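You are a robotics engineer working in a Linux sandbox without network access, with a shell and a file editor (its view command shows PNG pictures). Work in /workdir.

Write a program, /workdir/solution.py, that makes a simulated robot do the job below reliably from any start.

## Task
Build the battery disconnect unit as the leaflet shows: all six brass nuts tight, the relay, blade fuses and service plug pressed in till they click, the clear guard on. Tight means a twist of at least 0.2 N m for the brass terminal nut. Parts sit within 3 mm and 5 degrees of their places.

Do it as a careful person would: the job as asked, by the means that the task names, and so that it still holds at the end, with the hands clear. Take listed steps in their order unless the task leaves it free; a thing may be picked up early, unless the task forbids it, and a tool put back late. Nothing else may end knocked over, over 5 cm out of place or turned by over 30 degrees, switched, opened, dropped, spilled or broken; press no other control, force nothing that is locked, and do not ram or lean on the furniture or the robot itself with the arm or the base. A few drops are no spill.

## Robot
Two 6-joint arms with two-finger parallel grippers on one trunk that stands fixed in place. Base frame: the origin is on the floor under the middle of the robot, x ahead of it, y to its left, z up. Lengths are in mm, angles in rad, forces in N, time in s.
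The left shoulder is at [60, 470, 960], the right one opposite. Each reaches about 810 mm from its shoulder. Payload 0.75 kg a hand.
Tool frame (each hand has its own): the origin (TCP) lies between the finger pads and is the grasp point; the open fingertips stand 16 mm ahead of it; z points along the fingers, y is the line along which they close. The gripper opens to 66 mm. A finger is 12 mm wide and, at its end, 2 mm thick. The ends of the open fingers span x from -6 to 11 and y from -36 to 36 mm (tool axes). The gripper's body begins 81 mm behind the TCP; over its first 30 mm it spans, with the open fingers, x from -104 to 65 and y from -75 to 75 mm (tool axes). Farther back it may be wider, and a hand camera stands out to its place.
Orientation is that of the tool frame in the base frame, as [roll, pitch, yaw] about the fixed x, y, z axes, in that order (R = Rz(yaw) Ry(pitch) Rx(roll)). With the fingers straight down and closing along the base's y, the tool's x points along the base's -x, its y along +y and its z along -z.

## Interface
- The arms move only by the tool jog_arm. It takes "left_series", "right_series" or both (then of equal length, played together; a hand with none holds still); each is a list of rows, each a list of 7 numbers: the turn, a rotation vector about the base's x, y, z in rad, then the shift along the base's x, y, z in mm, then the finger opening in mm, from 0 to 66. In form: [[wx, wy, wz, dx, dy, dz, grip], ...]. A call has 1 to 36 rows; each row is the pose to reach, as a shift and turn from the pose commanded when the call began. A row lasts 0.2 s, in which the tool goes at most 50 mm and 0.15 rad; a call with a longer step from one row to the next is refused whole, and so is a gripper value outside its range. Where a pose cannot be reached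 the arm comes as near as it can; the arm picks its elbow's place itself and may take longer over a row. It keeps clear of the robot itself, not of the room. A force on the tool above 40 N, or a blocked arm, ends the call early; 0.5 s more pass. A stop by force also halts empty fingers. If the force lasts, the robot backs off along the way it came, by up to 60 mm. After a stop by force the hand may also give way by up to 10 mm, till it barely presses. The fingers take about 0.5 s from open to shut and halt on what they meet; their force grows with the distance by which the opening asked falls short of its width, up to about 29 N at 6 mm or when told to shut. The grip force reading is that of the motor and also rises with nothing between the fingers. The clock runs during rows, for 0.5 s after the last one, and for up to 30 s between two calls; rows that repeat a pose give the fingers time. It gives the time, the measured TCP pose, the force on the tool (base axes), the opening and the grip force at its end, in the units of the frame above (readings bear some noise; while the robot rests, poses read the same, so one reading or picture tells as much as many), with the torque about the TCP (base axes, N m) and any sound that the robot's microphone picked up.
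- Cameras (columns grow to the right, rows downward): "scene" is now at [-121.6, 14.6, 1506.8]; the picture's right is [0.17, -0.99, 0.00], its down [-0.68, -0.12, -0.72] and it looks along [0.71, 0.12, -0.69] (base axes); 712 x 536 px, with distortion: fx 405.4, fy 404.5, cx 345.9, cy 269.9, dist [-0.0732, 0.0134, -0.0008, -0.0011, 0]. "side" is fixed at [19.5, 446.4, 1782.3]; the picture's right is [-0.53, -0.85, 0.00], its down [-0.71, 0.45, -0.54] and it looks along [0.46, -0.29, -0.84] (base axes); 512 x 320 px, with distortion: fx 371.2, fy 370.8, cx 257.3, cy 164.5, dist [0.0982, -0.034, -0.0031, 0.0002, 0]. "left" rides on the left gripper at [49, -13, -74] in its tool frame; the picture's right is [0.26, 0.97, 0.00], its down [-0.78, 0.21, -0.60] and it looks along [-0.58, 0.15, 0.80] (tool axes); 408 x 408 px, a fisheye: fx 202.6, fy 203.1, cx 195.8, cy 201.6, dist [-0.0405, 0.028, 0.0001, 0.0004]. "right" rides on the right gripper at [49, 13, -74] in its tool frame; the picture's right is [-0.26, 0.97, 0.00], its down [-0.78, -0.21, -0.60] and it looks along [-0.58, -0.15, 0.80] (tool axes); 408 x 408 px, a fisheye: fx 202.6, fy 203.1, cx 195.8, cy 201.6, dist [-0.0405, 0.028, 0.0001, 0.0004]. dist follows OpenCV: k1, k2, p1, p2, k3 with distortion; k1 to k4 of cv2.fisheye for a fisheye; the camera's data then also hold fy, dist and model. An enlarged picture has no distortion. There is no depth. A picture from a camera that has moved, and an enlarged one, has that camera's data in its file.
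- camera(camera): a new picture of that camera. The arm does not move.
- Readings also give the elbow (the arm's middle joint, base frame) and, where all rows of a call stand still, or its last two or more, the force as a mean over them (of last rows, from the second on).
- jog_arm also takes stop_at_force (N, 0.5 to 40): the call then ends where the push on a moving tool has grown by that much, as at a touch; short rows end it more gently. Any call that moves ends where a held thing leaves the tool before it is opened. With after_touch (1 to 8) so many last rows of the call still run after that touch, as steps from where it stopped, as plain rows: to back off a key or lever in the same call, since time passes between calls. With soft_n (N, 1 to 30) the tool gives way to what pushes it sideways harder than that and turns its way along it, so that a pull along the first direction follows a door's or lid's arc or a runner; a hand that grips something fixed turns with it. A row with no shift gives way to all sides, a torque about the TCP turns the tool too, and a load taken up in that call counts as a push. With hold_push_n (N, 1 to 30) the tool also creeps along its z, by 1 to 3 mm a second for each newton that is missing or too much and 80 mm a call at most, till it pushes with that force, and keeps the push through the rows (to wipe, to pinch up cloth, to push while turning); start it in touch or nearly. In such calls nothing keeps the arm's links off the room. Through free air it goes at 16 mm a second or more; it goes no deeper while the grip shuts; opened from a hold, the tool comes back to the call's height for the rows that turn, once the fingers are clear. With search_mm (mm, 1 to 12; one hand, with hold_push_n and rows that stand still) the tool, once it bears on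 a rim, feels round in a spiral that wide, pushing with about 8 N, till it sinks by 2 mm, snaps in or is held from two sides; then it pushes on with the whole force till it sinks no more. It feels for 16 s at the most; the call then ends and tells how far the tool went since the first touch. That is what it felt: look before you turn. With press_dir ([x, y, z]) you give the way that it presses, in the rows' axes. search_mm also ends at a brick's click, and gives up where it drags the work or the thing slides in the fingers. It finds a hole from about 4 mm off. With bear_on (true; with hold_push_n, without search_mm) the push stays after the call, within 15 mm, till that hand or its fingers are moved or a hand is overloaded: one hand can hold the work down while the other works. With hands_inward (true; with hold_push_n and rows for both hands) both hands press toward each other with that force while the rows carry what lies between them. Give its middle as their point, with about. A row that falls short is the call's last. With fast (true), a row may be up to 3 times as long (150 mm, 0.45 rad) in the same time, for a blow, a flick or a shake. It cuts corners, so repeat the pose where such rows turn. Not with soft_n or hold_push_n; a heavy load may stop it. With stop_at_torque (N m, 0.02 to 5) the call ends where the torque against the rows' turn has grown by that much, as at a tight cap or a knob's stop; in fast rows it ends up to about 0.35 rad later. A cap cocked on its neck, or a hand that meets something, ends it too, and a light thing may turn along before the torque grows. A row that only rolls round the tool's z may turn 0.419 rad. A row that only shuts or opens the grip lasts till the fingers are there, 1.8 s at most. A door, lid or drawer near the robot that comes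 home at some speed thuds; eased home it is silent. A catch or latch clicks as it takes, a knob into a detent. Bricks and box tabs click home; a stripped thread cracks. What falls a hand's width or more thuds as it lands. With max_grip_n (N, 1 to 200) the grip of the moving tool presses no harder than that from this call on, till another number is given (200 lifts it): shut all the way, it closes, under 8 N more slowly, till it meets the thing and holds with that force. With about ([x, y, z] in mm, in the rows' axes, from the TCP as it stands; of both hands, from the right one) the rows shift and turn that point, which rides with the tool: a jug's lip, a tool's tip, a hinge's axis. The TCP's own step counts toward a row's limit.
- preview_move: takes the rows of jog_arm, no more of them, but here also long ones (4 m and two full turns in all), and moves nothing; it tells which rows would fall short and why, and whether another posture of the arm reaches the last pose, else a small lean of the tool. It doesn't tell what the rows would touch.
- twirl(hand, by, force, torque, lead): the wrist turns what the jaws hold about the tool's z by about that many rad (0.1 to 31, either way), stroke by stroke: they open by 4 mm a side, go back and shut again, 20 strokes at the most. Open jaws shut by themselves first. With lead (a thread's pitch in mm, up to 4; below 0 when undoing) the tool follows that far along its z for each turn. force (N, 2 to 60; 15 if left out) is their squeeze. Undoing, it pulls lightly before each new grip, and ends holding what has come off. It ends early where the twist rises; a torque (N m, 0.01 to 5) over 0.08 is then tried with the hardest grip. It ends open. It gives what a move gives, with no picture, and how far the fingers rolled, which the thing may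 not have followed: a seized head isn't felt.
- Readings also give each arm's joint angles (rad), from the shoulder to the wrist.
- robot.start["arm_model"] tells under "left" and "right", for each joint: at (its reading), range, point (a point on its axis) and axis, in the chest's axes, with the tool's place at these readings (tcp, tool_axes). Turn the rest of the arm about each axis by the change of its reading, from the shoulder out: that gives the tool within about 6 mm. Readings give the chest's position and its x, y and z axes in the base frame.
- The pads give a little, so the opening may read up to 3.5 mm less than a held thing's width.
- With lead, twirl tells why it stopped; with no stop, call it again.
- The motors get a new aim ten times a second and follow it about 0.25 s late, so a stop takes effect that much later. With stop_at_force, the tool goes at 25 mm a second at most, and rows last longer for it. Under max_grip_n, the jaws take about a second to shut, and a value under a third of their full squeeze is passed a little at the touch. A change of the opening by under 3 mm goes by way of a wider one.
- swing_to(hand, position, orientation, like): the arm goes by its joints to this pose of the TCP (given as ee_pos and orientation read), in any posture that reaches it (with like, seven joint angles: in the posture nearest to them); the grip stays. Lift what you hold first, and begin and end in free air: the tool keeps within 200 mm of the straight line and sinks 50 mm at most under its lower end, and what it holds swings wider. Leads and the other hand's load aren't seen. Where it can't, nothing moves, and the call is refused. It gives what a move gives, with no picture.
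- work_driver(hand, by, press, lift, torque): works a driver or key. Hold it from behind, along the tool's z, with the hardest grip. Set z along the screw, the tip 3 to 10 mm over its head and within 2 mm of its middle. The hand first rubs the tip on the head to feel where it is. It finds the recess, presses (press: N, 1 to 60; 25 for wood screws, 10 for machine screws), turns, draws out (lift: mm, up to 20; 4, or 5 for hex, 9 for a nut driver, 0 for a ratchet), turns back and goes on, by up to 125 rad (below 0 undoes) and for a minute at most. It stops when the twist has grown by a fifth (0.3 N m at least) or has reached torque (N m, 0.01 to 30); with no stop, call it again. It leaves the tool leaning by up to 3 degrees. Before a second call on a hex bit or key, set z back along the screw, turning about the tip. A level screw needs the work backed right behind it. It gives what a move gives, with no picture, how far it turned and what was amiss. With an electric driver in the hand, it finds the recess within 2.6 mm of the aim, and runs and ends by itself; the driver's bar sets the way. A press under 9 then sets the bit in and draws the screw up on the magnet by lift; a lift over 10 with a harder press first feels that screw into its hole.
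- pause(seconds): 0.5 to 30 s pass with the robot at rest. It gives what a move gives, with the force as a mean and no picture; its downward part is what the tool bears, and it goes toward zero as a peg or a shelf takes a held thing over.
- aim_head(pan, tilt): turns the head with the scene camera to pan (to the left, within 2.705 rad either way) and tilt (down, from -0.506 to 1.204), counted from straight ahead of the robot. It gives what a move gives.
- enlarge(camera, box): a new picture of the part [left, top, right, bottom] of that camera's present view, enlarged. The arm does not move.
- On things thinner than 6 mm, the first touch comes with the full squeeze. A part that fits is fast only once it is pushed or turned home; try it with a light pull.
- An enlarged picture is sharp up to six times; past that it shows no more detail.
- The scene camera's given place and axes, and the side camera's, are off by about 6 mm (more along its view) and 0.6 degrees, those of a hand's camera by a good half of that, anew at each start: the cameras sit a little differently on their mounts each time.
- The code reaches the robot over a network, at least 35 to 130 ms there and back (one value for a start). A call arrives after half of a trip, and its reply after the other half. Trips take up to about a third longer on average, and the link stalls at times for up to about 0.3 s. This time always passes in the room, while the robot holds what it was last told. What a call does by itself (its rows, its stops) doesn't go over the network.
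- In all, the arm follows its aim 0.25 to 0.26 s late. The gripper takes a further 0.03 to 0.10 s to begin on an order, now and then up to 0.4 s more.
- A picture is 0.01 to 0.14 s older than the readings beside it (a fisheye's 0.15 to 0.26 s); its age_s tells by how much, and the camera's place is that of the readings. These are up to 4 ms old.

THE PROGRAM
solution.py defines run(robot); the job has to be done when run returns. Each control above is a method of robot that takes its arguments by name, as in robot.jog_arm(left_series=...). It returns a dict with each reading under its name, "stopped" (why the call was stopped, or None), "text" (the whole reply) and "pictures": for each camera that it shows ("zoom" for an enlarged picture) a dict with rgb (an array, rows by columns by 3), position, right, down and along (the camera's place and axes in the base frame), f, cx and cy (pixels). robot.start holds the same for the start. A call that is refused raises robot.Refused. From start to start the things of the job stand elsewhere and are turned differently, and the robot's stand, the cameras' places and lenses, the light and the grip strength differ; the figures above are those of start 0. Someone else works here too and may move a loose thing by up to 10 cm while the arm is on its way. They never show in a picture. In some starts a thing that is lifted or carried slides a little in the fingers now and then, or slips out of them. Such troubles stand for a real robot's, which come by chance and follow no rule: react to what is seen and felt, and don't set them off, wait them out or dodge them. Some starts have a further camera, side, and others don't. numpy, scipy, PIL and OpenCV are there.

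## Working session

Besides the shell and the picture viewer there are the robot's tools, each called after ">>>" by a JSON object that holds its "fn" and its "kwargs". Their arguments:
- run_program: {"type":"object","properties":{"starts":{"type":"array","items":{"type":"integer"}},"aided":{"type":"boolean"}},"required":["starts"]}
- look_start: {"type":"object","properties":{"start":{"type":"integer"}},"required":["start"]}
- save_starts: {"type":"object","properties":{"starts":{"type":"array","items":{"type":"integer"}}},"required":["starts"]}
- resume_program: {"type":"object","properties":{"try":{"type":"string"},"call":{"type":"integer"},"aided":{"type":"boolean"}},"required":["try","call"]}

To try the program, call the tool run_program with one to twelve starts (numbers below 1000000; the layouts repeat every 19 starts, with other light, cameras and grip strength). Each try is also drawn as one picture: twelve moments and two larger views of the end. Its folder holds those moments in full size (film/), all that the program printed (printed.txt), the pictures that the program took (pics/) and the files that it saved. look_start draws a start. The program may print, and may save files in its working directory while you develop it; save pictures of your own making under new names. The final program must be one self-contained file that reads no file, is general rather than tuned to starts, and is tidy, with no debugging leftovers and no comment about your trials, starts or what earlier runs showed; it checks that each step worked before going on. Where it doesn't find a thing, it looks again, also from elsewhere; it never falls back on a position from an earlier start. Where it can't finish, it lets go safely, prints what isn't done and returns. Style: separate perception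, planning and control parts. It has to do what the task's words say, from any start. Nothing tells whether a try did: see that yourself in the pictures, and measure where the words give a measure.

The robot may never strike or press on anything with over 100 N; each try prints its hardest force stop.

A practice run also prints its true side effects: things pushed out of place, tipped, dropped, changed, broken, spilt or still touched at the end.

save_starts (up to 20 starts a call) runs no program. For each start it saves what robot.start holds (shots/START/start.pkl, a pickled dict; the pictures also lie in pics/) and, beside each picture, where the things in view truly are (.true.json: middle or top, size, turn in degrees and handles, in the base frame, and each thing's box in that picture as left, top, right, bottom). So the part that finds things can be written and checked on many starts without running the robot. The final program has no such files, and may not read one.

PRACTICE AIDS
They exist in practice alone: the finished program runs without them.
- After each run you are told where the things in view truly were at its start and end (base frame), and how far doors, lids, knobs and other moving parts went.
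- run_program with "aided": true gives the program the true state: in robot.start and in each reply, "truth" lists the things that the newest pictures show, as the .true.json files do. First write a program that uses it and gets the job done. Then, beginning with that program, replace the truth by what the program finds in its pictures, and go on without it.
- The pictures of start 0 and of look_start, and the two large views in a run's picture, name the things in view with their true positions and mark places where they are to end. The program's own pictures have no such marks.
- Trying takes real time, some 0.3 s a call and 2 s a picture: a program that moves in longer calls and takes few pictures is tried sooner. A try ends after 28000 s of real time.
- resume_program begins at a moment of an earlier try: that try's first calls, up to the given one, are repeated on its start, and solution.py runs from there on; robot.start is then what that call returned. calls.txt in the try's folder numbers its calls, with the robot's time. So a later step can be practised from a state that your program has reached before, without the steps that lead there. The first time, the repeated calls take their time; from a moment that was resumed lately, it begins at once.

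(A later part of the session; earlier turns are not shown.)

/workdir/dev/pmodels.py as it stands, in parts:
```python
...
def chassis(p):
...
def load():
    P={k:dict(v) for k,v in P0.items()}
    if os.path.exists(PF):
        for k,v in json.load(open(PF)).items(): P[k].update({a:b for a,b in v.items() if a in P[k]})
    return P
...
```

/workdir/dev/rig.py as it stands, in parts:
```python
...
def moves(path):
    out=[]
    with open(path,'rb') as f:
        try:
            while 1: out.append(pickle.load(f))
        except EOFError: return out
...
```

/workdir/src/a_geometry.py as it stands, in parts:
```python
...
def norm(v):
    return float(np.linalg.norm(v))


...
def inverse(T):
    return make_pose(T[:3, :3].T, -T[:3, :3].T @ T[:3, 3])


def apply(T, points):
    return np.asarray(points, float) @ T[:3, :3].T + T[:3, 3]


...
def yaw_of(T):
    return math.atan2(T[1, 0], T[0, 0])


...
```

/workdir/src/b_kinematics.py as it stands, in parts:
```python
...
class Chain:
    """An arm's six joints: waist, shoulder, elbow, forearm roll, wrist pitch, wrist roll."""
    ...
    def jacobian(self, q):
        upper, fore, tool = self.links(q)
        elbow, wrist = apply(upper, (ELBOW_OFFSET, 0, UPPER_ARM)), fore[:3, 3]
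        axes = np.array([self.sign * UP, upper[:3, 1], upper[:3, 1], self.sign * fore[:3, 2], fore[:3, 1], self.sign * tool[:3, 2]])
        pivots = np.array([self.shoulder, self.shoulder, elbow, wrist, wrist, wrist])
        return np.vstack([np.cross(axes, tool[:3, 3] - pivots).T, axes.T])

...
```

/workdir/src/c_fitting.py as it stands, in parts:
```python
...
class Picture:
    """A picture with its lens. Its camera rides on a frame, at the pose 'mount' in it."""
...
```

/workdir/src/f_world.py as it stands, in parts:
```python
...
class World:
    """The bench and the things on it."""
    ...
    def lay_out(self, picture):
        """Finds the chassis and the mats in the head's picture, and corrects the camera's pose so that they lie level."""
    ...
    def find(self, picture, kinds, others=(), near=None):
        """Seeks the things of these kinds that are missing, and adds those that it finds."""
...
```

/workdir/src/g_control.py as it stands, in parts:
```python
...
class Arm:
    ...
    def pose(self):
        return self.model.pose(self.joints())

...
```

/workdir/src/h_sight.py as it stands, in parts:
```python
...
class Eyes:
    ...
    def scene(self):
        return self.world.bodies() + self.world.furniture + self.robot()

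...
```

```bash
cd /workdir; cat src/i_planning.py dev/rig.py solution.py
```

```text
from h_sight import *  # build: drop
from collections import namedtuple  # build: import

# ----------------------------------------------------------------------------
# Planning: how to hold each thing, and where it belongs
# ----------------------------------------------------------------------------

PINCH = np.array([3.0, 0.0, 11.0])      # where the pads bear, in the tool frame
BENT = 1.1                              # under this elbow angle the joints' friction reads as a large force
HOVER = 35.0                            # a hand comes to a hold, and leaves it, from so far above
PITCH = 1.25                            # of the studs' thread
NUT_OPENING = 34.0                      # how far the fingers open between two strokes

Grip = namedtuple("Grip", "centre axis width cost", defaults=[0.0])
# depth: how far the thing sinks in from where it first meets the chassis; sights: where it does so; entered: the depth that shows it is in.
Place = namedtuple("Place", "name kind pose depth sights entered clicks", defaults=[2.5, False])
Move = namedtuple("Move", "arm hold width opening goal final")


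def around(axis, start, degrees):
    return [rot_exp(axis * a * DEG) @ start for a in degrees]


GRIPS = {
    CHASSIS: [Grip((0, 0, 46), axis, 19.5) for axis in around(UP, Y_AXIS, range(0, 180, 15))],
    CONTACTOR: [Grip((0, 0, 38), axis, 41.4, 2 * axis[0] ** 2) for axis in around(UP, Y_AXIS, (0, -18, 18, -34, 34))]
    + [Grip((0, 0, 22), axis, 41.4, 2.0) for axis in around(UP, Y_AXIS, range(0, 180, 30))],
    SENSOR: [Grip((0, 0, 2), Y_AXIS, 29.8), Grip((0, 0, 8), X_AXIS, 39.4, 0.8), Grip((0, 0, 0), UP, 22, 0.5)],
    MAIN_FUSE: [Grip((0, 0, 0), axis, 25.8) for axis in around(X_AXIS, Y_AXIS, range(0, 180, 12))],
    NUT: [Grip((0, 0, 11.5), axis, 26.8) for axis in around(UP, X_AXIS, range(15, 180, 30))],
    BARRIER: [Grip((x, 0, 55), Y_AXIS, 3, abs(x) / 60) for x in (0, -35, 35)],
    RELAY: [Grip((0, 0, 27), axis, 27.7) for axis in (X_AXIS, Y_AXIS)],
    RESISTOR: [Grip((0, 0, 11), Y_AXIS, 13.7), Grip((0, 0, 11), X_AXIS, 47.8, 0.3)],
    **{kind: [Grip((x, 0, 23), Y_AXIS, 28.7, abs(x) / 8) for x in (0, -2.2, 2.2, -4.2, 4.2)] + [Grip((0, 0, 26), X_AXIS, 7.2, 0.2)]
       for kind in BLADE_FUSES},
    GUARD: [Grip((x, 0, 85), Y_AXIS, 16, abs(x) / 20) for x in (0, -14, 14)],
    PLUG: [Grip((0, 0, 48), X_AXIS, 13.8), Grip((0, 0, 48), Y_AXIS, 39.5), Grip((0, 0, 28), Y_AXIS, 47.6, 0.6), Grip((0, 0, 29), X_AXIS, 23.7, 0.3)],
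}

UPRIGHT, ON_FACE, ON_SIDE = [np.eye(3)], [rot_y(a * DEG) for a in (90, -90)], [rot_x(a * DEG) for a in (90, -90)]
RESTS = {
    CONTACTOR: UPRIGHT, SENSOR: UPRIGHT + ON_SIDE, NUT: UPRIGHT, RELAY: ON_FACE + ON_SIDE, RESISTOR: UPRIGHT + ON_SIDE,
    MAIN_FUSE: [rot_x(a * DEG) for a in range(0, 360, 36)], PLUG: UPRIGHT + ON_FACE, **{kind: ON_FACE for kind in BLADE_FUSES},
}

BAR_ENDS = np.array([(-47.5, 0, 0), (47.5, 0, 0)])
BARS = [Place("back contactor", CONTACTOR, shift(47.5, POST_Y[1], FLOOR), 15.2, BAR_ENDS + 45 * UP),
        Place("front contactor", CONTACTOR, shift(47.5, POST_Y[0], FLOOR), 15.2, BAR_ENDS + 45 * UP),
        Place("main fuse", MAIN_FUSE, shift(-47.5, POST_Y[1], 64.5), 12.2, BAR_ENDS),
        Place("current sensor", SENSOR, shift(-47.5, POST_Y[0], 68.3), 12.2, BAR_ENDS - 4 * UP)]
NUTS = [Place(f"{row} {column} nut", NUT, shift(x, y, top - 8.9), 8.9, [6 * UP], 1.2)
        for row, y in zip(("back", "front"), POST_Y[::-1]) for column, x, top in zip(("left", "middle", "right"), POST_X, STUD_TOP)]
PLATE = Place("barrier plate", BARRIER, shift(0, 36, FLOOR), 25.6, [(-108, 0, 0), (108, 0, 0)])
SMALL_PARTS = [Place("relay", RELAY, shift(-26, SOCKET_Y, 20.7), 10.8, [4 * UP], clicks=True),
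               Place("resistor", RESISTOR, shift(-92.1, SOCKET_Y, FLOOR), 10.4, [(-30, 0, 0), (30, 0, 0)])]
SMALL_PARTS += [Place(kind.name, kind, shift(x, SOCKET_Y, 19.5), 12, [4 * UP], clicks=True) for kind, x in zip(BLADE_FUSES, FUSE_X.values())]
COVER = Place("guard", GUARD, shift(0, 36, FLOOR), 9.8, [(x, y, 10) for x in (-127, 127) for y in (-67, 67)])
SERVICE = Place("service plug", PLUG, shift(108, SOCKET_Y, 19.5), 16, [6 * UP], clicks=True)


class Holds:
    """The ways to hold a kind of thing: poses of the tool in the thing's frame, with the width between the fingers and a cost."""

    def __init__(self, kind):
        holds = []
        for grip in GRIPS[kind]:
            start = -UP if abs(grip.axis[2]) < 1e-6 else X_AXIS
            for z, y in itertools.product(around(grip.axis, start, np.arange(0, 360, 7.5)), (grip.axis, -grip.axis)):
                R = np.c_[np.cross(y, z), y, z]
                holds.append((make_pose(R, grip.centre - R @ PINCH), grip.width, grip.cost))
        self.poses, self.widths, self.costs = (np.array(column) for column in zip(*holds))

    def usable(self, R):
        """The holds that come from above, with the fingers side by side, when the thing is turned by R."""
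        heights = R[2] @ self.poses[:, :3, :3]
        return np.flatnonzero((heights[:, 2] < -math.cos(56 * DEG)) & (np.abs(heights[:, 1]) < math.sin(33 * DEG)))


def raised(T, by):
    """Poses of the tool, backed off upward between the planes of its pads."""
    y = T[..., :3, 1]
    result = T.copy()
    result[..., :3, 3] += by * unit(UP - y * y[..., 2:])
    return result


def posture_cost(arm, T, hover=HOVER):
    """How awkward it is for the arm to hold its tool at these poses; inf where it can't, or can't leave them."""
    q = arm.model.solve(T)
    slack = np.minimum(joint_slack(q), joint_slack(arm.model.solve(raised(T, hover))))
    tilt, lean = np.arccos(np.clip(-T[..., 2, 2], -1, 1)), T[..., 2, 1]
    cost = (tilt / (42 * DEG)) ** 2 + (lean / 0.33) ** 2 + 1.2 * np.exp(-np.abs(slack) / 0.04) + (np.maximum(0, BENT - q[..., 2]) / 0.4) ** 2
    return np.where(slack > 0.015, cost, np.inf)


class Planner:
    """Finds holds, regrasps and ways that keep clear of everything."""

    REGRASP = 3.0       # the cost of setting a thing down and taking it anew

    def __init__(self, world, arms):
        self.world, self.arms = world, arms
        self.holds = functools.cache(Holds)

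    def obstacles(self, arm, without=()):
        return self.world.bodies(without) + self.world.furniture + [b for other in self.arms if other is not arm for b in other.bodies()]

    def gap(self, body, obstacles, limit, ground_bonus=0.0):
        gaps = [body.gap_to(other, limit) for other in obstacles if norm(other.middle() - body.middle()) < other.shape.radius + body.shape.radius + limit]
        return min([limit, body.corners()[:, 2].min() - self.world.bench_z + ground_bonus] + gaps)

    def clearance(self, arm, q, opening, obstacles, limit=6.0):
        """The least gap round the arm; the parts far from the fingertips must keep farther off."""
        least = limit
        for body, extra in list(zip(arm.bodies(q, opening), (15, 10, 3, 0, 0)))[::-1]:
            least = min(least, self.gap(body, obstacles, limit + extra) - extra)
            if least < 0:
                break
        return least

    def access(self, arm, T, width, obstacles, plays=(6.0, 3.0)):
        """What it costs to bring open fingers to the pose T, and how wide they then open."""
        best = np.inf, None
        for play in plays:
            opening, gap = min(WIDEST, width + 2 * play), np.inf
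            for by in (0, 12, HOVER):
                gap = min(gap, self.clearance(arm, arm.model.solve(raised(T, by)), opening, obstacles, 3.0) if gap > 0.8 else gap)
            if gap > 0.8:
                best = min(best, (0.25 * (3 - gap) + 0.1 * (plays[0] - play), opening))
            if best[0] < 0.3:
                break
        return best

    def _ways_to_hold(self, thing, poses, most, hover=HOVER, plays=(6.0, 3.0)):
        """The best ways to hold the thing at any of these poses: {(arm, hold): (cost, opening, pose)}."""
        holds, options, ways = self.holds(thing.kind), [], {}
        for (a, arm), pose in itertools.product(enumerate(self.arms), poses):
            usable = holds.usable(pose[:3, :3])
            costs = posture_cost(arm, pose @ holds.poses[usable], hover) + holds.costs[usable] / 2
            options += [(cost, a, h, pose) for cost, h in zip(costs, usable) if cost < np.inf]
        obstacles, checked = [self.obstacles(arm, [thing]) for arm in self.arms], [0] * len(self.arms)
        for cost, a, h, pose in sorted(options, key=lambda option: option[0]):
            if (a, h) not in ways and checked[a] < most:
                checked[a] += 1
                extra, opening = self.access(self.arms[a], pose @ holds.poses[h], holds.widths[h], obstacles[a] + [Body(thing.shape, pose)], plays)
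                if extra < np.inf:
                    ways[a, h] = cost + extra, opening, pose
        return ways

    def next_move(self, thing, goals, depth=0.0, shunned=()):
        """The first move of the cheapest chain that takes the thing to one of the goals, and the chain's cost."""
        holds = self.holds(thing.kind)
        goals = np.array([goal @ make_pose(turn) for goal in goals for turn in thing.kind.turns])
        best = self._direct(thing, goals, depth, shunned)
        if best[0] > self.REGRASP + 2 and thing.kind in RESTS:
            starts = {key: way for key, way in self._ways_to_hold(thing, [thing.pose], 90).items() if key not in shunned}
            ends = self._ways_to_hold(thing, goals, 120, depth + 15, (3.0,))
            cost, (a, h), rest = self._by_rests(thing, starts, ends)
            if cost < best[0]:
                best = cost, Move(self.arms[a], holds.poses[h], holds.widths[h], starts[a, h][1], rest, False)
        return best

    def _direct(self, thing, goals, depth, shunned):
        holds, options, best = self.holds(thing.kind), [], (np.inf, None)
        usable = holds.usable(thing.pose[:3, :3])
        for a, arm in enumerate(self.arms):
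            G = holds.poses[usable]
            ends = goals[:, None] @ G
            fitting = (ends[..., 2, 2] < -math.cos(56 * DEG)) & (np.abs(ends[..., 2, 1]) < math.sin(20 * DEG))
            costs = 0.7 * posture_cost(arm, thing.pose @ G) + holds.costs[usable] + np.where(fitting, posture_cost(arm, ends, depth + 15), np.inf)
            options += [(costs[g, k], a, usable[k], g) for g, k in np.argwhere(np.isfinite(costs)) if (a, usable[k]) not in shunned]
        obstacles, picks = [self.obstacles(arm, [thing]) for arm in self.arms], {}
        for cost, a, h, g in sorted(options)[:400]:
            if cost > best[0] - 0.1:
                break
            arm, G, width = self.arms[a], holds.poses[h], holds.widths[h]
            if (a, h) not in picks:
                picks[a, h] = self.access(arm, thing.pose @ G, width, obstacles[a] + [thing])
            cost += picks[a, h][0]
            if cost < best[0]:
                cost += self.access(arm, goals[g] @ G, width, obstacles[a], (3.0,))[0]
            if cost < best[0]:
                best = cost, Move(arm, G, width, picks[a, h][1], goals[g], True)
        return best

    def free_spots(self, thing, keep_off=()):
        """Places on the bench with room round them."""
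        grid = np.stack(np.meshgrid(np.arange(-480, 481, 20.0), np.arange(-180, 161, 20.0), [0.0]), -1).reshape(-1, 3)
        spots = apply(self.world.bench, grid)
        spots[:, 2] = self.world.ground(spots)
        room = np.full(len(spots), 50.0)
        for body, height in itertools.product(self.world.bodies([thing]) + self.world.furniture + list(keep_off), (5, 14)):
            if body not in self.world.trays:
                room = np.minimum(room, body.gap(spots + height * UP, 50))
        for tray in self.world.trays:
            for low, high in zip(tray.shape.low[1:], tray.shape.high[1:]):
                local = apply(inverse(tray.pose), spots)[:, :2]
                room = np.minimum(room, np.linalg.norm(local - np.clip(local, low[:2], high[:2]), axis=1))
        return spots[room > 24], room[room > 24]

    def rest_at(self, kind, R, spot):
        corners = kind.shape.hull @ R.T
        return make_pose(R, spot - np.r_[(R @ kind.shape.middle)[:2], corners[:, 2].min()])

    def can_rest(self, thing, pose, keep_off=()):
        """Whether the thing would lie on level ground at this pose, clear of the others."""
        body = Body(thing.shape, pose)
        points = apply(pose, thing.shape.cloud[::3])
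        points = (points[points[:, 2] < points[:, 2].min() + MAT + 3, None] + 5 * np.array([X_AXIS, -X_AXIS, Y_AXIS, -Y_AXIS])).reshape(-1, 3)
        if np.ptp(self.world.ground(points)) > 0 or not self.world.on_bench(points, 12).all():
            return False
        body.pose = shift(z=8.5) @ pose
        return self.gap(body, self.world.bodies([thing]) + self.world.furniture + list(keep_off), 8.0) > 7.5

    def _rests(self, thing):
        """Poses in which the thing could be set down, in groups that differ only by place and yaw, and what each costs."""
        spots, room = self.free_spots(thing)
        reach = np.array([np.linalg.norm((spots - arm.chain.shoulder)[:, :2], axis=1) for arm in self.arms])
        costs = (50 - room) / 40 + np.linalg.norm(spots - thing.middle(), axis=1) / 1000
        shared, near = np.argsort(reach.max(0) + 40 * costs)[:36], np.argsort(costs + np.maximum(reach.min(0) - 520, 0) / 100)[:40:3]
        chosen = np.union1d(shared, near)
        yaws = [rot_z(a * DEG) for a in range(0, 30 if thing.kind is NUT else 360, 15)]
        for R in RESTS[thing.kind]:
            turned = np.array([self.rest_at(thing.kind, yaw @ R, np.zeros(3)) for yaw in yaws])
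            yield np.concatenate([shift(*spot) @ turned for spot in spots[chosen]]), np.repeat(costs[chosen], len(yaws))

    def _by_rests(self, thing, starts, ends):
        """The cheapest chain from a hold in starts to one in ends by way of one or two rests: its cost, first hold and first rest."""
        holds, count = self.holds(thing.kind), len(self.holds(thing.kind).poses)
        poses, rest_costs, links = [], [], []
        for group, costs in self._rests(thing):
            usable = holds.usable(group[0, :3, :3])
            tips = group[0] @ holds.poses[usable] @ np.array([(x, y, 16, 1) for x in (-2.5, 8.5) for y in (-16, 16)]).T
            usable = usable[tips[:, 2].min(1) > Body(thing.shape, group[0]).corners()[:, 2].min() + 0.8]
            for a, arm in enumerate(self.arms):
                table = posture_cost(arm, group[:, None] @ holds.poses[usable]) + holds.costs[usable] / 2
                i, k = np.nonzero(np.isfinite(table))
                links.append((i + len(poses), a * count + usable[k], table[i, k]))
            poses += list(group)
            rest_costs += list(costs + self.REGRASP)
        rest, hold, cost = (np.concatenate(column) for column in zip(*links))
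        rest_costs, first, last = np.array(rest_costs), np.full(2 * count, np.inf), np.full(2 * count, np.inf)
        for values, ways in ((first, starts), (last, ends)):
            for (a, h), way in ways.items():
                values[a * count + h] = way[0]
        sound = set()
        for _ in range(150):
            onward, to_go = [], last
            for _ in range(2):
                from_rest = np.full(len(poses), np.inf)
                np.minimum.at(from_rest, rest, cost + to_go[hold])
                onward.append((cost + to_go[hold], cost + (from_rest + rest_costs)[rest]))
                to_go = last.copy()
                np.minimum.at(to_go, hold, onward[-1][1])
            total = first[hold] + onward[1][1]
            if not len(total) or total.min() == np.inf:
                break
            chain = [total.argmin()]
            for taking, setting in ((onward[1][0], onward[0][1]), (onward[0][0], None)):
                chain.append(np.where(rest == rest[chain[-1]], taking, np.inf).argmin())
                further = np.inf if setting is None else np.where(hold == hold[chain[-1]], setting, np.inf)
                if np.min(further) >= last[hold[chain[-1]]]:
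                    break
                chain.append(further.argmin())
            for k in (k for k in chain if k not in sound):
                (a, h), pose = divmod(hold[k], count), poses[rest[k]]
                if not self.can_rest(thing, pose):
                    rest_costs[rest[k]] = np.inf
                    break
                obstacles = self.obstacles(self.arms[a], [thing]) + [Body(thing.shape, pose)]
                if self.access(self.arms[a], pose @ holds.poses[h], holds.widths[h], obstacles, (4.0,))[0] == np.inf:
                    cost[k] = np.inf
                    break
                sound.add(k)
            else:
                return total.min(), divmod(hold[chain[0]], count), poses[rest[chain[0]]]
        return np.inf, (0, 0), None

    def strokes(self, nut, centre):
        """The best way to turn a nut whose place is at this point: the arm, and the tool's poses through a stroke, about the point."""
        options, yaws = [], np.arange(0, -720, -7.5) * DEG
        for arm, tilt in itertools.product(self.arms, np.array([0, 10, -10, 17, -17, 24, -24, 31, -31, 38, -38, 45, -45]) * DEG):
            R = rot_y(tilt) @ rot_x(math.pi)
            poses = np.array([make_pose(rot_z(yaw)) for yaw in yaws]) @ make_pose(R, (0, 0, 12) - R @ (PINCH * (tilt != 0, 0, 1)))
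            q, high = (arm.model.solve(shift(*centre + z * UP) @ poses) for z in (0, 12))
            usable = (np.minimum(joint_slack(q), joint_slack(high)) > 0.03) & (high[:, 2] > 0.8)
            usable[1:] &= np.abs(np.diff(q[:, 5])) < 1
            for first in np.flatnonzero(usable[1:49] & ~usable[:48]) + 1:
                last = first + np.argmin(np.r_[usable[first:], False])
                options.append((arm, tilt, poses[first:last], q[first:last]))

        def cost(tilt, count):
            return (10 / max(count - 1, 0.1) + (0.4 if tilt == 0 else 1)) * (1 + tilt ** 2)

        best = np.inf, None, None
        for arm, tilt, poses, q in sorted(options, key=lambda option: cost(option[1], len(option[2]))):
            if cost(tilt, len(poses)) < best[0]:
                obstacles = self.obstacles(arm, [nut])
                clear = np.r_[False, [self.clearance(arm, angles, NUT_OPENING, obstacles, 3.0) > 1.0 for angles in q], False]
                for first, last in np.flatnonzero(np.diff(clear)).reshape(-1, 2):
                    if last - first > 2 and cost(tilt, last - first) < best[0]:
                        best = cost(tilt, last - first), arm, poses[first:last]
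        if best[1] is None:
            raise Trouble("no arm has room to turn the nut")
        return best[1:]

    def lifted(self, arm, q, height):
        """A posture like q with the tool at least so high, drawn in toward the shoulder where the arm is too short."""
        T = arm.model.pose(q)
        inward = unit((arm.chain.shoulder - T[:3, 3]) * (1, 1, 0))
        for pull in range(0, 200, 10):
            result = arm.model.solve(shift(*pull * inward + max(0, height - T[2, 3]) * UP) @ T)
            if joint_slack(result) > min(0.02, joint_slack(q) - 0.01) and result[2] > min(q[2] - 0.05, 0.9) and abs(result[5] - q[5]) < 1:
                return result
        return q

    def route(self, arm, goal, opening, held=None):
        """Joint waypoints from where the arm is to the posture goal, as low as is clear. held: (thing, its pose in the tool frame)."""
        start, obstacles = arm.joints(), self.obstacles(arm, held[:1] if held else ())

        def gap(q):
            least = self.clearance(arm, q, opening, obstacles, 14.0)
            return min(least, self.gap(Body(held[0].shape, arm.model.pose(q) @ held[1]), obstacles, 14.0)) if held else least

        at_ends, best = (gap(start), gap(goal)), (-np.inf, None)
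        lowest = max(arm.model.pose(q)[2, 3] for q in (start, goal))
        for height in lowest + np.array([0, 30, 60, 100, 150, 210]):
            corners = [start, self.lifted(arm, start, height), self.lifted(arm, goal, height), goal]
            samples, way = [], [0.0]
            for a, b in zip(corners, corners[1:]):
                step = arm.chain.jacobian((a + b) / 2) @ (b - a)
                length = norm(step[:3]) + 100 * norm(step[3:])
                count = int(length / 15) + 1
                samples += list(np.linspace(a, b, count + 1)[1:])
                way += list(way[-1] + np.arange(1, count + 1) * length / count)
            spare = np.inf
            for q, gone in zip(samples, way[1:]):
                spare = min(spare, gap(q) - min(12.0, at_ends[0] - 2 + gone / 12, at_ends[1] - 2 + (way[-1] - gone) / 12))
                if spare < min(0, best[0]):
                    break
            if spare >= 0:
                return samples
            best = max(best, (spare, samples), key=lambda option: option[0])
        if best[0] < -9:
            raise Trouble(f"no clear way for the {arm.side} arm")
        return best[1]

    def lookouts(self, arm, count=60):
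        """Postures, well clear of everything, from which the hand's camera sees the chassis."""
        random, found, obstacles = np.random.default_rng(0), [], self.obstacles(arm)
        target = apply(self.world.chassis.pose, (0, 0, 40))
        for _ in range(4000):
            offset = np.array([random.uniform(-220, 20), -arm.chain.sign * random.uniform(-60, 260), random.uniform(100, 150)])
            heading = math.atan2(*(target + offset - arm.chain.shoulder)[1::-1]) + random.uniform(-0.9, 0.9)
            T = make_pose(tool_axes(random.uniform(0, 0.9), heading, random.uniform(-math.pi, math.pi)), target + offset)
            q, sight = arm.model.solve(T), unit(apply(inverse(T @ arm.model.mount()), target))
            if joint_slack(q) > 0.08 and q[2] > 0.9 and sight[2] > 0.85 and self.clearance(arm, q, WIDEST, obstacles, 40.0) > 35:
                found.append(q)
                if len(found) == count:
                    break
        return found
"""helpers for experiments with the real modules"""
import sys,pickle,time,os,glob,io
sys.path[:0]=['/workdir/dev','/workdir/src','/workdir/tmp']
try:
    from k_job import *
except ModuleNotFoundError:
    from j_skills import *
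from viz import overlay,label,sheet,plot
np.set_printoptions(precision=2,suppress=True,linewidth=200)
K=np.r_[1,1,1,57.3,57.3,57.3]
def things(r):
    t=r['truth']; return t['things'] if isinstance(t,dict) else t
def _named():
    N={}
    for k in [CHASSIS,*TRAYS,*PARTS]: N['kind '+k.name]=k; N['shape '+k.name]=k.shape
    for p in [*BARS,*NUTS,PLATE,*SMALL_PARTS,COVER,SERVICE]: N['place '+p.name]=p
    N['leaflet']=LEAFLET; N['tub']=TUB
    return N
class _P(pickle.Pickler):
    def persistent_id(self,o): return self.ids.get(id(o))
class _U(pickle.Unpickler):
    def persistent_load(self,n): return self.named[n]
def checkpoint(w,tag):
    for t in w.world.things+[w.world.chassis]: t.debug=None
    w.eyes.last=None
    N=_named(); N['robot']=w.link.robot; N['holds']=w.planner.holds
    with open(f'ck_{w.link.calls:04d}_{tag}.pkl','wb') as f:
        p=_P(f); p.ids={id(v):k for k,v in N.items() if v is not None}; p.dump(w)
def restore(robot,path):
    w=_restore(robot,path)
    for a in w.arms: a.way=np.where(a.way>0,1.,-1.)
    w.link.__dict__.setdefault("sounds",[])
    return w
def _restore(robot,path):
    path=sorted(glob.glob(path if path[0]=='/' else '/workdir/runs/'+path))[-1]
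    with open(path,'rb') as f:
        u=_U(f); u.named=_named(); u.named['robot']=robot; u.named['holds']=functools.cache(Holds); w=u.load()
    if robot is not None and 'left_ee_pos' in robot.start:
        d=max(norm(np.array(robot.start[s+'_ee_pos'])-w.link.readings[s+'_ee_pos']) for s in SIDES)
        if d>0.3: print('RESTORE differs',d)
    return w
_n=[0]
def show(fit,tag,size=360,bodies=None):
    """saves the overlays of a fit"""
    ims=[]
    for pic in dict.fromkeys(p for p,b in fit.pairs):
        bs=[b for p,b in fit.pairs if p is pic]
        ims.append(label(overlay(pic,bs,fit.scene(pic),size,'all',most=500),tag+' '+' '.join('%.2f/%d'%fit.quality(b,pic) for b in bs[:3])))
    _n[0]+=1; cv2.imwrite(f'f{_n[0]:03d}_{tag.split()[0]}.jpg',np.hstack(ims)[...,::-1])
def snap(pics,tag,size=400):
    ims=[label(cv2.resize(p.rgb,(int(size*p.size[0]/p.size[1]),size),interpolation=cv2.INTER_AREA),tag) for p in pics]
    _n[0]+=1; cv2.imwrite(f'f{_n[0]:03d}_{tag.split()[0]}.jpg',np.hstack(ims)[...,::-1])
def log_move(arm,batch,options,reply):
    with open('moves.pkl','ab') as f:
        pickle.dump(dict(side=arm.side,before=arm.command,rows=np.array([q for q,o in batch]),q=arm.joints(),way=arm.way.copy(),held=arm.held[0].kind.name if arm.held else None,
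            force=arm.force(),torque=reply[arm.side+'_ft_torque'],stopped=reply['stopped'],options=options,clock=reply['clock'],call=arm.link.calls,tag=getattr(arm,'tag',None)),f)
def moves(path):
    out=[]
    with open(path,'rb') as f:
        try:
            while 1: out.append(pickle.load(f))
        except EOFError: return out
def fetch(w,thing,place):
    W=w.world
    for _ in range(6):
        t0=time.process_time()
        cost,move=w.planner.next_move(thing,[W.chassis.pose@place.pose],place.depth)
        print('cost %.1f'%cost,move.arm.side,move.final,'tilt %.0f %.0f'%(180-tilt_of(thing.pose@move.hold)/DEG,180-tilt_of(move.goal@move.hold)/DEG),'%.1fs'%(time.process_time()-t0))
        if w.take(thing,move):
            if move.final: return move.arm,inverse(W.chassis.pose)@move.goal
            w.set_down(move.arm,move.goal)
import sys; sys.path.insert(0,'/workdir/dev')
from rig import *
import traceback
def run(robot):
    w=restore(robot,'014_start4/ck_0170*.pkl'); W=w.world
    for place in BARS[2:]+[NUTS[1]]+[PLATE]+SMALL_PARTS+[COVER,SERVICE]:
        print('==',place.name,w.link.calls,w.link.readings['clock'],'f',__import__('rig')._n)
        thing=min([t for t in W.of_kind(place.kind) if not t.place],key=lambda t:norm(t.pose[:3,3]-W.chassis.pose[:3,3]))
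        try:
            arm,goal=fetch(w,thing,place); w.seat(arm,goal,place)
            if place.kind is NUT: w.screw(thing)
            w.park(arm); w.eyes.see_chassis()
            checkpoint(w,place.name.replace(' ','_'))
        except Exception as e:
            print(traceback.format_exc()[-300:])
            if any(a.held for a in w.arms): return
```

```bash
cd /workdir; ls runs/018* runs/018*/pics | head -60; cat runs/018_start4/printed.txt; tail -5 runs/018_start4/calls.txt; ls tmp/*.png | head -50; cat tmp/l3.py
```

```text
runs/018_start4:
calls.txt
f001_inspect.jpg
f002_held.jpg
f003_seat.jpg
film
film.png
moves.pkl
pics
printed.txt
solution.py

runs/018_start4/pics:
196_zoom.json
196_zoom.png
198_zoom.json
198_zoom.png
199_zoom.json
199_zoom.png
203_zoom.json
203_zoom.png
204_zoom.json
204_zoom.png
208_zoom.json
208_zoom.png
209_zoom.json
209_zoom.png
210_right.json
210_right.png
211_zoom.json
211_zoom.png
RESTORE differs 0.3464101615138214
== main fuse 170 260.6 f [0]
cost 3.9 right True tilt 39 39 0.2s
take: off 2.043638981039128 0.8753135458611851
at grasp [ 0.4   0.13 -1.01 -0.36 -0.14  0.3 ]
width 24.6 25.8 25.6
in hand [ 0.59  0.2  -0.83 -0.04  0.62  0.23] 24.2
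aim [ 0.06 -0.58  0.16 -0.59 -1.   -0.13] [ 0.4  -0.58 -0.15  0.01 -0.09 -0.02]
ntrol.py", line 135, in follow
    raise Trouble(f"the {self.side} arm was stopped: {stop}")
g_control.Trouble: the right arm was stopped: stopped in row 4 (right hand): the force on the tool passed its limit at 40 N (the readings are from after the stop); the commanded pose is now the measured one

182 278.1 s enlarge
183 278.2 s camera
184 278.2 s enlarge
185 280.0 s jog_arm
186 280.7 s swing_to
tmp/a.png
tmp/b.png
tmp/det0.png
tmp/det10.png
tmp/det11.png
tmp/det13.png
tmp/det4.png
tmp/det8.png
tmp/m0.png
tmp/m1.png
tmp/m2.png
tmp/m3.png
tmp/m4.png
tmp/st0.png
tmp/st0_s.png
tmp/st10.png
tmp/st10_s.png
tmp/st4.png
tmp/st4_s.png
tmp/st8.png
tmp/st8_s.png
from rig import *
M=moves(sys.argv[1]+'/moves.pkl'); a,b=int(sys.argv[2]),int(sys.argv[3])
for m in M[a:b]:
    ch=Chain(m['side']); print(m['call'],m['clock'],len(m['rows']),ch.pose(m['q'])[:3,3],'lead',((m['rows'][-1]-m['q'])*1e3).round(),m['way'][1:3],m['force'])
```

View /workdir/start0/pics/000_scene.png

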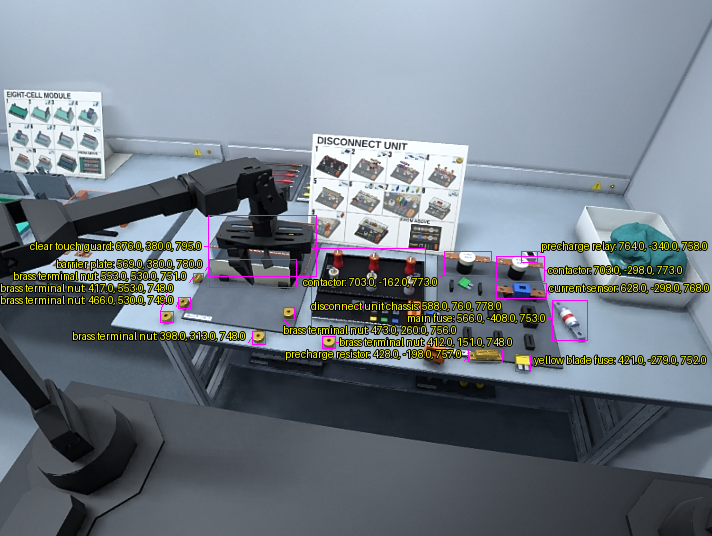

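```bash
cd /workdir; cat tmp/t18.py; cat tmp/all.sh; head -30 tmp/all_truth.txt; ls tmp/*.pkl; ls runs
```

```text
from rig import *
import glob
NAME={'contactor':CONTACTOR,'main fuse':MAIN_FUSE,'current sensor':SENSOR,'barrier plate':BARRIER,'precharge resistor':RESISTOR,'clear touch guard':GUARD,'brass terminal nut':NUT,'precharge relay':RELAY,'yellow blade fuse':BLADE_FUSES[0]}
out={}
for s in map(int,sys.argv[1:]):
    z,th=pickle.load(open(sorted(glob.glob(f'runs/*_start{s}/scene.pkl'))[-1],'rb')); pic=Picture(z); w=World(); t=time.time()
    w.lay_out(pic); w.find(pic,PARTS)
    c=[t for t in th if 'chassis' in t['name']][0]; A=make_pose(rot_z(c['yaw']*DEG),[*c['centre'][:2],740])@inverse(w.chassis.pose)
    bad=[]
    for x in th:
        if x['name'] in NAME:
            d=[(norm(apply(A,b.middle())-x['centre']),tilt_of(b.pose)/DEG) for b in w.of_kind(NAME[x['name']])]
            d=min(d) if d else (999,0)
            if d[0]>7 or (abs(d[1]-x['tilt'])>8 and x['name']!='main fuse'): bad.append(f"{x['name']}@{x['centre'][:2]} t{x['tilt']} d{d[0]:.0f} t{d[1]:.0f}")
    print(s,round(time.time()-t),'missing',[k.name for k in PARTS if len(w.of_kind(k))<k.count],bad)
    ims=[label(overlay(pic,[b],w.bodies(),200),f'{s} {b.kind.name[:9]} {b.round}\nq {b.debug[0]:.2f} m {b.debug[1]:.2f} t {tilt_of(b.pose)/DEG:.0f}') for b in sorted(w.things,key=lambda b:PARTS.index(b.kind))]
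    pickle.dump(dict(ims=ims,things=[(b.kind.name,b.pose) for b in sorted(w.things,key=lambda b:PARTS.index(b.kind))],head=pic.frame.pose,chassis=w.chassis.pose,trays=[t.pose for t in w.trays],bench=w.bench,bench_z=w.bench_z),open(f'tmp/det{s}.pkl','wb'))
cd /workdir; (./py tmp/t18.py 0 1 2 3 4 5 13 > tmp/o1 2>&1 & ./py tmp/t18.py 6 7 8 9 10 11 > tmp/o2 2>&1; wait); cat tmp/o1 tmp/o2
--- 0
   disconnect unit chassis [588.0, 76.0, 778.0] [270.0, 220.0, 75.0] -88.0 0 [740.0, 815.0] 
   contactor [703.0, -162.0, 773.0] [119.0, 42.0, 50.0] -90.0 0 [748.0, 798.0] 
   contactor [703.0, -298.0, 773.0] [119.0, 42.0, 50.0] -90.0 0 [748.0, 798.0] 
   main fuse [566.0, -408.0, 753.0] [119.0, 27.0, 26.0] 20.0 0 [740.0, 766.0] 
   current sensor [628.0, -298.0, 768.0] [119.0, 30.0, 22.0] -90.0 0 [757.0, 779.0] 
   barrier plate [569.0, 380.0, 780.0] [224.0, 3.0, 64.0] -90.0 2 [748.0, 812.0] 
   precharge resistor [428.0, -198.0, 757.0] [72.0, 18.0, 18.0] -83.0 0 [748.0, 766.0] 
   clear touch guard [676.0, 380.0, 795.0] [254.0, 134.0, 94.0] -90.0 0 [748.0, 842.0] 
   brass terminal nut [553.0, 530.0, 751.0] [27.0, 27.0, 16.0] -11.0 33 [735.0, 767.0] 
   brass terminal nut [473.0, 260.0, 756.0] [27.0, 27.0, 16.0] 155.0 0 [748.0, 764.0] 
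   brass terminal nut [412.0, 151.0, 748.0] [27.0, 27.0, 16.0] -79.0 0 [740.0, 756.0] 
   brass terminal nut [466.0, 530.0, 749.0] [27.0, 27.0, 16.0] -82.0 9 [739.0, 760.0] 
   brass terminal nut [398.0, 313.0, 748.0] [27.0, 27.0, 16.0] 39.0 0 [740.0, 756.0] 
   brass terminal nut [417.0, 553.0, 748.0] [27.0, 27.0, 16.0] -175.0 0 [740.0, 756.0] 
   precharge relay [764.0, -340.0, 758.0] [28.0, 28.0, 37.0] -170.0 0 [740.0, 777.0] 
   yellow blade fuse [421.0, -279.0, 752.0] [9.0, 29.0, 34.0] 0.0 86 [746.0, 757.0] 
--- 1
   disconnect unit chassis [553.0, 25.0, 778.0] [270.0, 220.0, 75.0] -90.0 0 [740.0, 815.0] 
   contactor [676.0, -234.0, 773.0] [119.0, 42.0, 50.0] 5.0 0 [748.0, 798.0] 
   contactor [719.0, -348.0, 770.0] [119.0, 42.0, 50.0] -47.0 16 [730.0, 810.0] 
   main fuse [578.0, -212.0, 764.0] [119.0, 27.0, 26.0] -90.0 0 [752.0, 777.0] 
   current sensor [551.0, -433.0, 756.0] [119.0, 30.0, 22.0] -21.0 14 [736.0, 776.0] 
   barrier plate [519.0, 330.0, 780.0] [224.0, 3.0, 64.0] -90.0 2 [748.0, 812.0] 
   precharge resistor [376.0, -33.0, 749.0] [72.0, 18.0, 18.0] -5.0 0 [740.0, 758.0] 
   clear touch guard [626.0, 330.0, 795.0] [254.0, 134.0, 94.0] -90.0 0 [748.0, 842.0] 
   brass terminal nut [388.0, 321.0, 756.0] [27.0, 27.0, 16.0] -89.0 0 [748.0, 764.0] 
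   brass terminal nut [407.0, 451.0, 756.0] [27.0, 27.0, 16.0] -44.0 0 [748.0, 764.0] 
   brass terminal nut [404.0, 45.0, 748.0] [27.0, 27.0, 16.0] 108.0 0 [740.0, 756.0] 
   brass terminal nut [469.0, 211.0, 756.0] [27.0, 27.0, 16.0] -11.0 0 [748.0, 764.0] 
tmp/cal.pkl
tmp/calres.pkl
tmp/det0.pkl
tmp/det1.pkl
tmp/det10.pkl
tmp/det11.pkl
tmp/det13.pkl
tmp/det2.pkl
tmp/det3.pkl
tmp/det4.pkl
tmp/det5.pkl
tmp/det6.pkl
tmp/det7.pkl
tmp/det8.pkl
tmp/det9.pkl
tmp/lag.pkl
tmp/poses.pkl
tmp/scenes.pkl
002_start0
003_start0
004_start10
005_start0
005_start10
005_start4
005_start8
006_start11
006_start13
007_start11
008_start11
008_start13
009_start13
010_start13
011_start0
011_start1
011_start10
011_start11
011_start2
011_start3
011_start4
011_start5
011_start6
011_start7
011_start8
011_start9
012_start12
012_start14
012_start15
012_start16
012_start17
012_start18
012_start4
013_start4
014_start4
015_start4
016_start1
016_start2
016_start3
017_start4
018_start4
```

```bash
cd /workdir; cat > tmp/mkworlds.py <<'E'
from rig import *
for s in map(int,sys.argv[1:]):
    z,th=pickle.load(open(sorted(glob.glob(f'runs/*_start{s}/scene.pkl'))[-1],'rb')); pic=Picture(z); w=World()
    w.lay_out(pic); w.find(pic,PARTS)
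    pickle.dump(dict(things=[(b.kind.name,b.pose) for b in sorted(w.things,key=lambda b:PARTS.index(b.kind))],head=pic.frame.pose,chassis=w.chassis.pose,trays=[t.pose for t in w.trays],bench=w.bench,bench_z=w.bench_z),open(f'tmp/det{s}.pkl','wb'))
E
(./py tmp/mkworlds.py 12 14 15 & ./py tmp/mkworlds.py 16 17 18; wait)
cat > tmp/c1.py <<'E'
from rig import *
for s in range(19):
    d=pickle.load(open(f'tmp/det{s}.pkl','rb')); C=inverse(d['bench'])@d['chassis']
    sh=[Chain(x).shoulder for x in SIDES]
    far=[min(norm((apply(d['chassis'],(x,72,0))-q)[:2]) for q in sh) for x in POST_X]
    print(s,'bench',d['bench'][:2,3],'%.0f'%(yaw_of(d['bench'])/DEG),'chassis in bench',C[:2,3],'%.0f'%(yaw_of(C)/DEG),'base',d['chassis'][:2,3],'back posts reach',np.round(far))
E
./py tmp/c1.py
```

```text
0 bench [588.7   70.55] -90 chassis in bench [-0.96  0.78] 2 base [589.48  71.52] back posts reach [670. 720. 753.]
1 bench [534.22  22.51] -90 chassis in bench [ 0.05 15.31] 0 base [549.52  22.5 ] back posts reach [663. 718. 688.]
2 bench [487.66  28.22] -90 chassis in bench [ 9.87 22.73] -2 base [510.41  18.41] back posts reach [636. 692. 650.]
3 bench [494.47 -14.8 ] -89 chassis in bench [-0.09 15.42] 0 base [509.9  -14.48] back posts reach [649. 693. 636.]
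4 bench [477.77 -22.41] -90 chassis in bench [2.34 4.09] 0 base [481.87 -24.74] back posts reach [634. 666. 607.]
5 bench [545.64 -26.65] -90 chassis in bench [-0.16 15.31] 0 base [560.95 -26.41] back posts reach [699. 725. 671.]
6 bench [480.92  27.44] -90 chassis in bench [ 2.42 11.67] -4 base [492.57  24.94] back posts reach [624. 677. 634.]
7 bench [489.11  65.36] -91 chassis in bench [-0.58 10.36] 0 base [499.48  65.79] back posts reach [599. 652. 674.]
8 bench [588.53  28.7 ] -90 chassis in bench [  7.   -10.53] 0 base [578.05  21.63] back posts reach [687. 741. 712.]
9 bench [528.09  17.22] -90 chassis in bench [-11.73  21.31] 1 base [549.44  28.86] back posts reach [658. 713. 694.]
10 bench [540.93  89.57] -90 chassis in bench [-23.07  12.42] -95 base [553.29 112.67] back posts reach [728. 650. 576.]
11 bench [482.87 118.1 ] -90 chassis in bench [ 0.3  15.41] 0 base [498.28 117.79] back posts reach [572. 620. 679.]
12 bench [485.09  71.97] -90 chassis in bench [ 0.2  15.43] -0 base [500.51  71.66] back posts reach [596. 649. 679.]
13 bench [476.86 -27.45] -90 chassis in bench [-0.08 15.39] -0 base [492.26 -27.41] back posts reach [645. 671. 612.]
14 bench [500.01  76.83] -89 chassis in bench [ 4.53 16.48] 1 base [516.53  72.46] back posts reach [606. 660. 696.]
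15 bench [496.7   36.89] -90 chassis in bench [ 0.11 15.47] -0 base [512.17  36.82] back posts reach [624. 680. 667.]
16 bench [503.77  78.11] -90 chassis in bench [ 0.14 15.39] 0 base [519.16  78.02] back posts reach [608. 660. 698.]
17 bench [578.44 -14.56] -89 chassis in bench [-0.04 15.34] 0 base [593.77 -14.35] back posts reach [719. 758. 706.]
18 bench [489.57  73.57] -90 chassis in bench [-1.55 21.3 ] 2 base [510.87  75.15] back posts reach [598. 653. 695.]
```

```bash
cd /workdir; cat > tmp/l3.py <<'E'
from rig import *
M=moves(sys.argv[1]+'/moves.pkl'); a,b=int(sys.argv[2]),int(sys.argv[3])
for m in M[a:b]:
    ch=Chain(m['side']); print(m['call'],m['clock'],len(m['rows']),ch.pose(m['q'])[:3,3],'q2 %.2f'%m['q'][2],'lead',((m['rows'][-1]-m['q'])*1e3).round(),m['way'][1:3],m['force'],(m['stopped'] or '')[:20])
E
./py tmp/l3.py runs/018_start4 0 100; cat > tmp/f1.py <<'E'
from rig import *
# joint torques behind the force reading
rows=[]
for r in sorted(glob.glob('runs/01[4-8]*/moves.pkl')):
    for m in moves(r):
        ch=Chain(m['side']); tau=ch.jacobian(m['q']).T@np.r_[m['force'],1e3*np.array(m['torque'])]/1e3
        rows.append(np.r_[m['q'],m['way'],tau,norm(m['force']),m['held'] is not None])
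R=np.array(rows); pickle.dump(R,open('tmp/tau.pkl','wb'))
R=R[R[:,-1]==0]
for j in range(6):
    for s in (1,-1):
        x=R[R[:,6+j]==s,12+j]; print(j,s,len(x),np.percentile(x,[5,25,50,75,95]))
E
./py tmp/f1.py
```

```text
171 266.0 22 [ 516.5 -268.1  804.9] q2 1.76 lead [  2.  -7.   6.  11. -10.  -4.] [1. 1.] [5.2 0.8 4.9] 
174 268.4 7 [ 523.8 -267.   772.2] q2 1.71 lead [-3. -6. -9.  9. -1. -3.] [ 1. -1.] [-15.4  -3.    5.6] 
175 269.4 1 [ 524.3 -266.7  772. ] q2 1.71 lead [-3. -8. -9.  0. -1.  2.] [ 1. -1.] [-7.4 -0.8  5.2] 
176 270.9 5 [ 517.  -267.3  804.4] q2 1.75 lead [  1. -46.   3.  11.   4.  -8.] [-1.  1.] [ 17.    4.4 -12.1] 
179 276.7 24 [560.3  16.  839.6] q2 0.61 lead [  5.  -8. -21.   5. -11.   1.] [ 1. -1.] [-26.5 -21.6   1.7] 
180 278.1 4 [559.4  16.5 825.8] q2 0.62 lead [  3. -11.  -6.   9. -11.  -0.] [1. 1.] [-25.5 -22.    4. ] 
185 280.0 9 [559.9  17.9 824.9] q2 0.63 lead [  4.  -6.  12.   2. -29.  -5.] [1. 1.] [11.2 10.  -1.7] stopped in row 4 (ri
0 1 246 [-0.69 -0.38 -0.19 -0.    0.39]
0 -1 35 [-0.19  0.03  0.33  0.6   1.04]
1 1 349 [-3.59 -2.96 -2.41 -0.15  1.95]
1 -1 13 [-3.13  0.46  3.93  4.83  5.92]
2 1 301 [-5.78 -3.18 -2.79 -2.42 -0.94]
2 -1 37 [-3.79  0.51  1.75  3.24  5.57]
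3 1 264 [-0.22 -0.08  0.04  0.16  0.33]
3 -1 14 [-0.09 -0.07 -0.04  0.04  0.09]
4 1 191 [-2.03 -0.09  0.29  1.12  3.24]
4 -1 25 [-4.46 -1.15 -0.7   0.49  3.18]
5 1 248 [-0.3  -0.03  0.01  0.05  0.08]
5 -1 32 [-0.08 -0.02  0.01  0.03  0.05]
```

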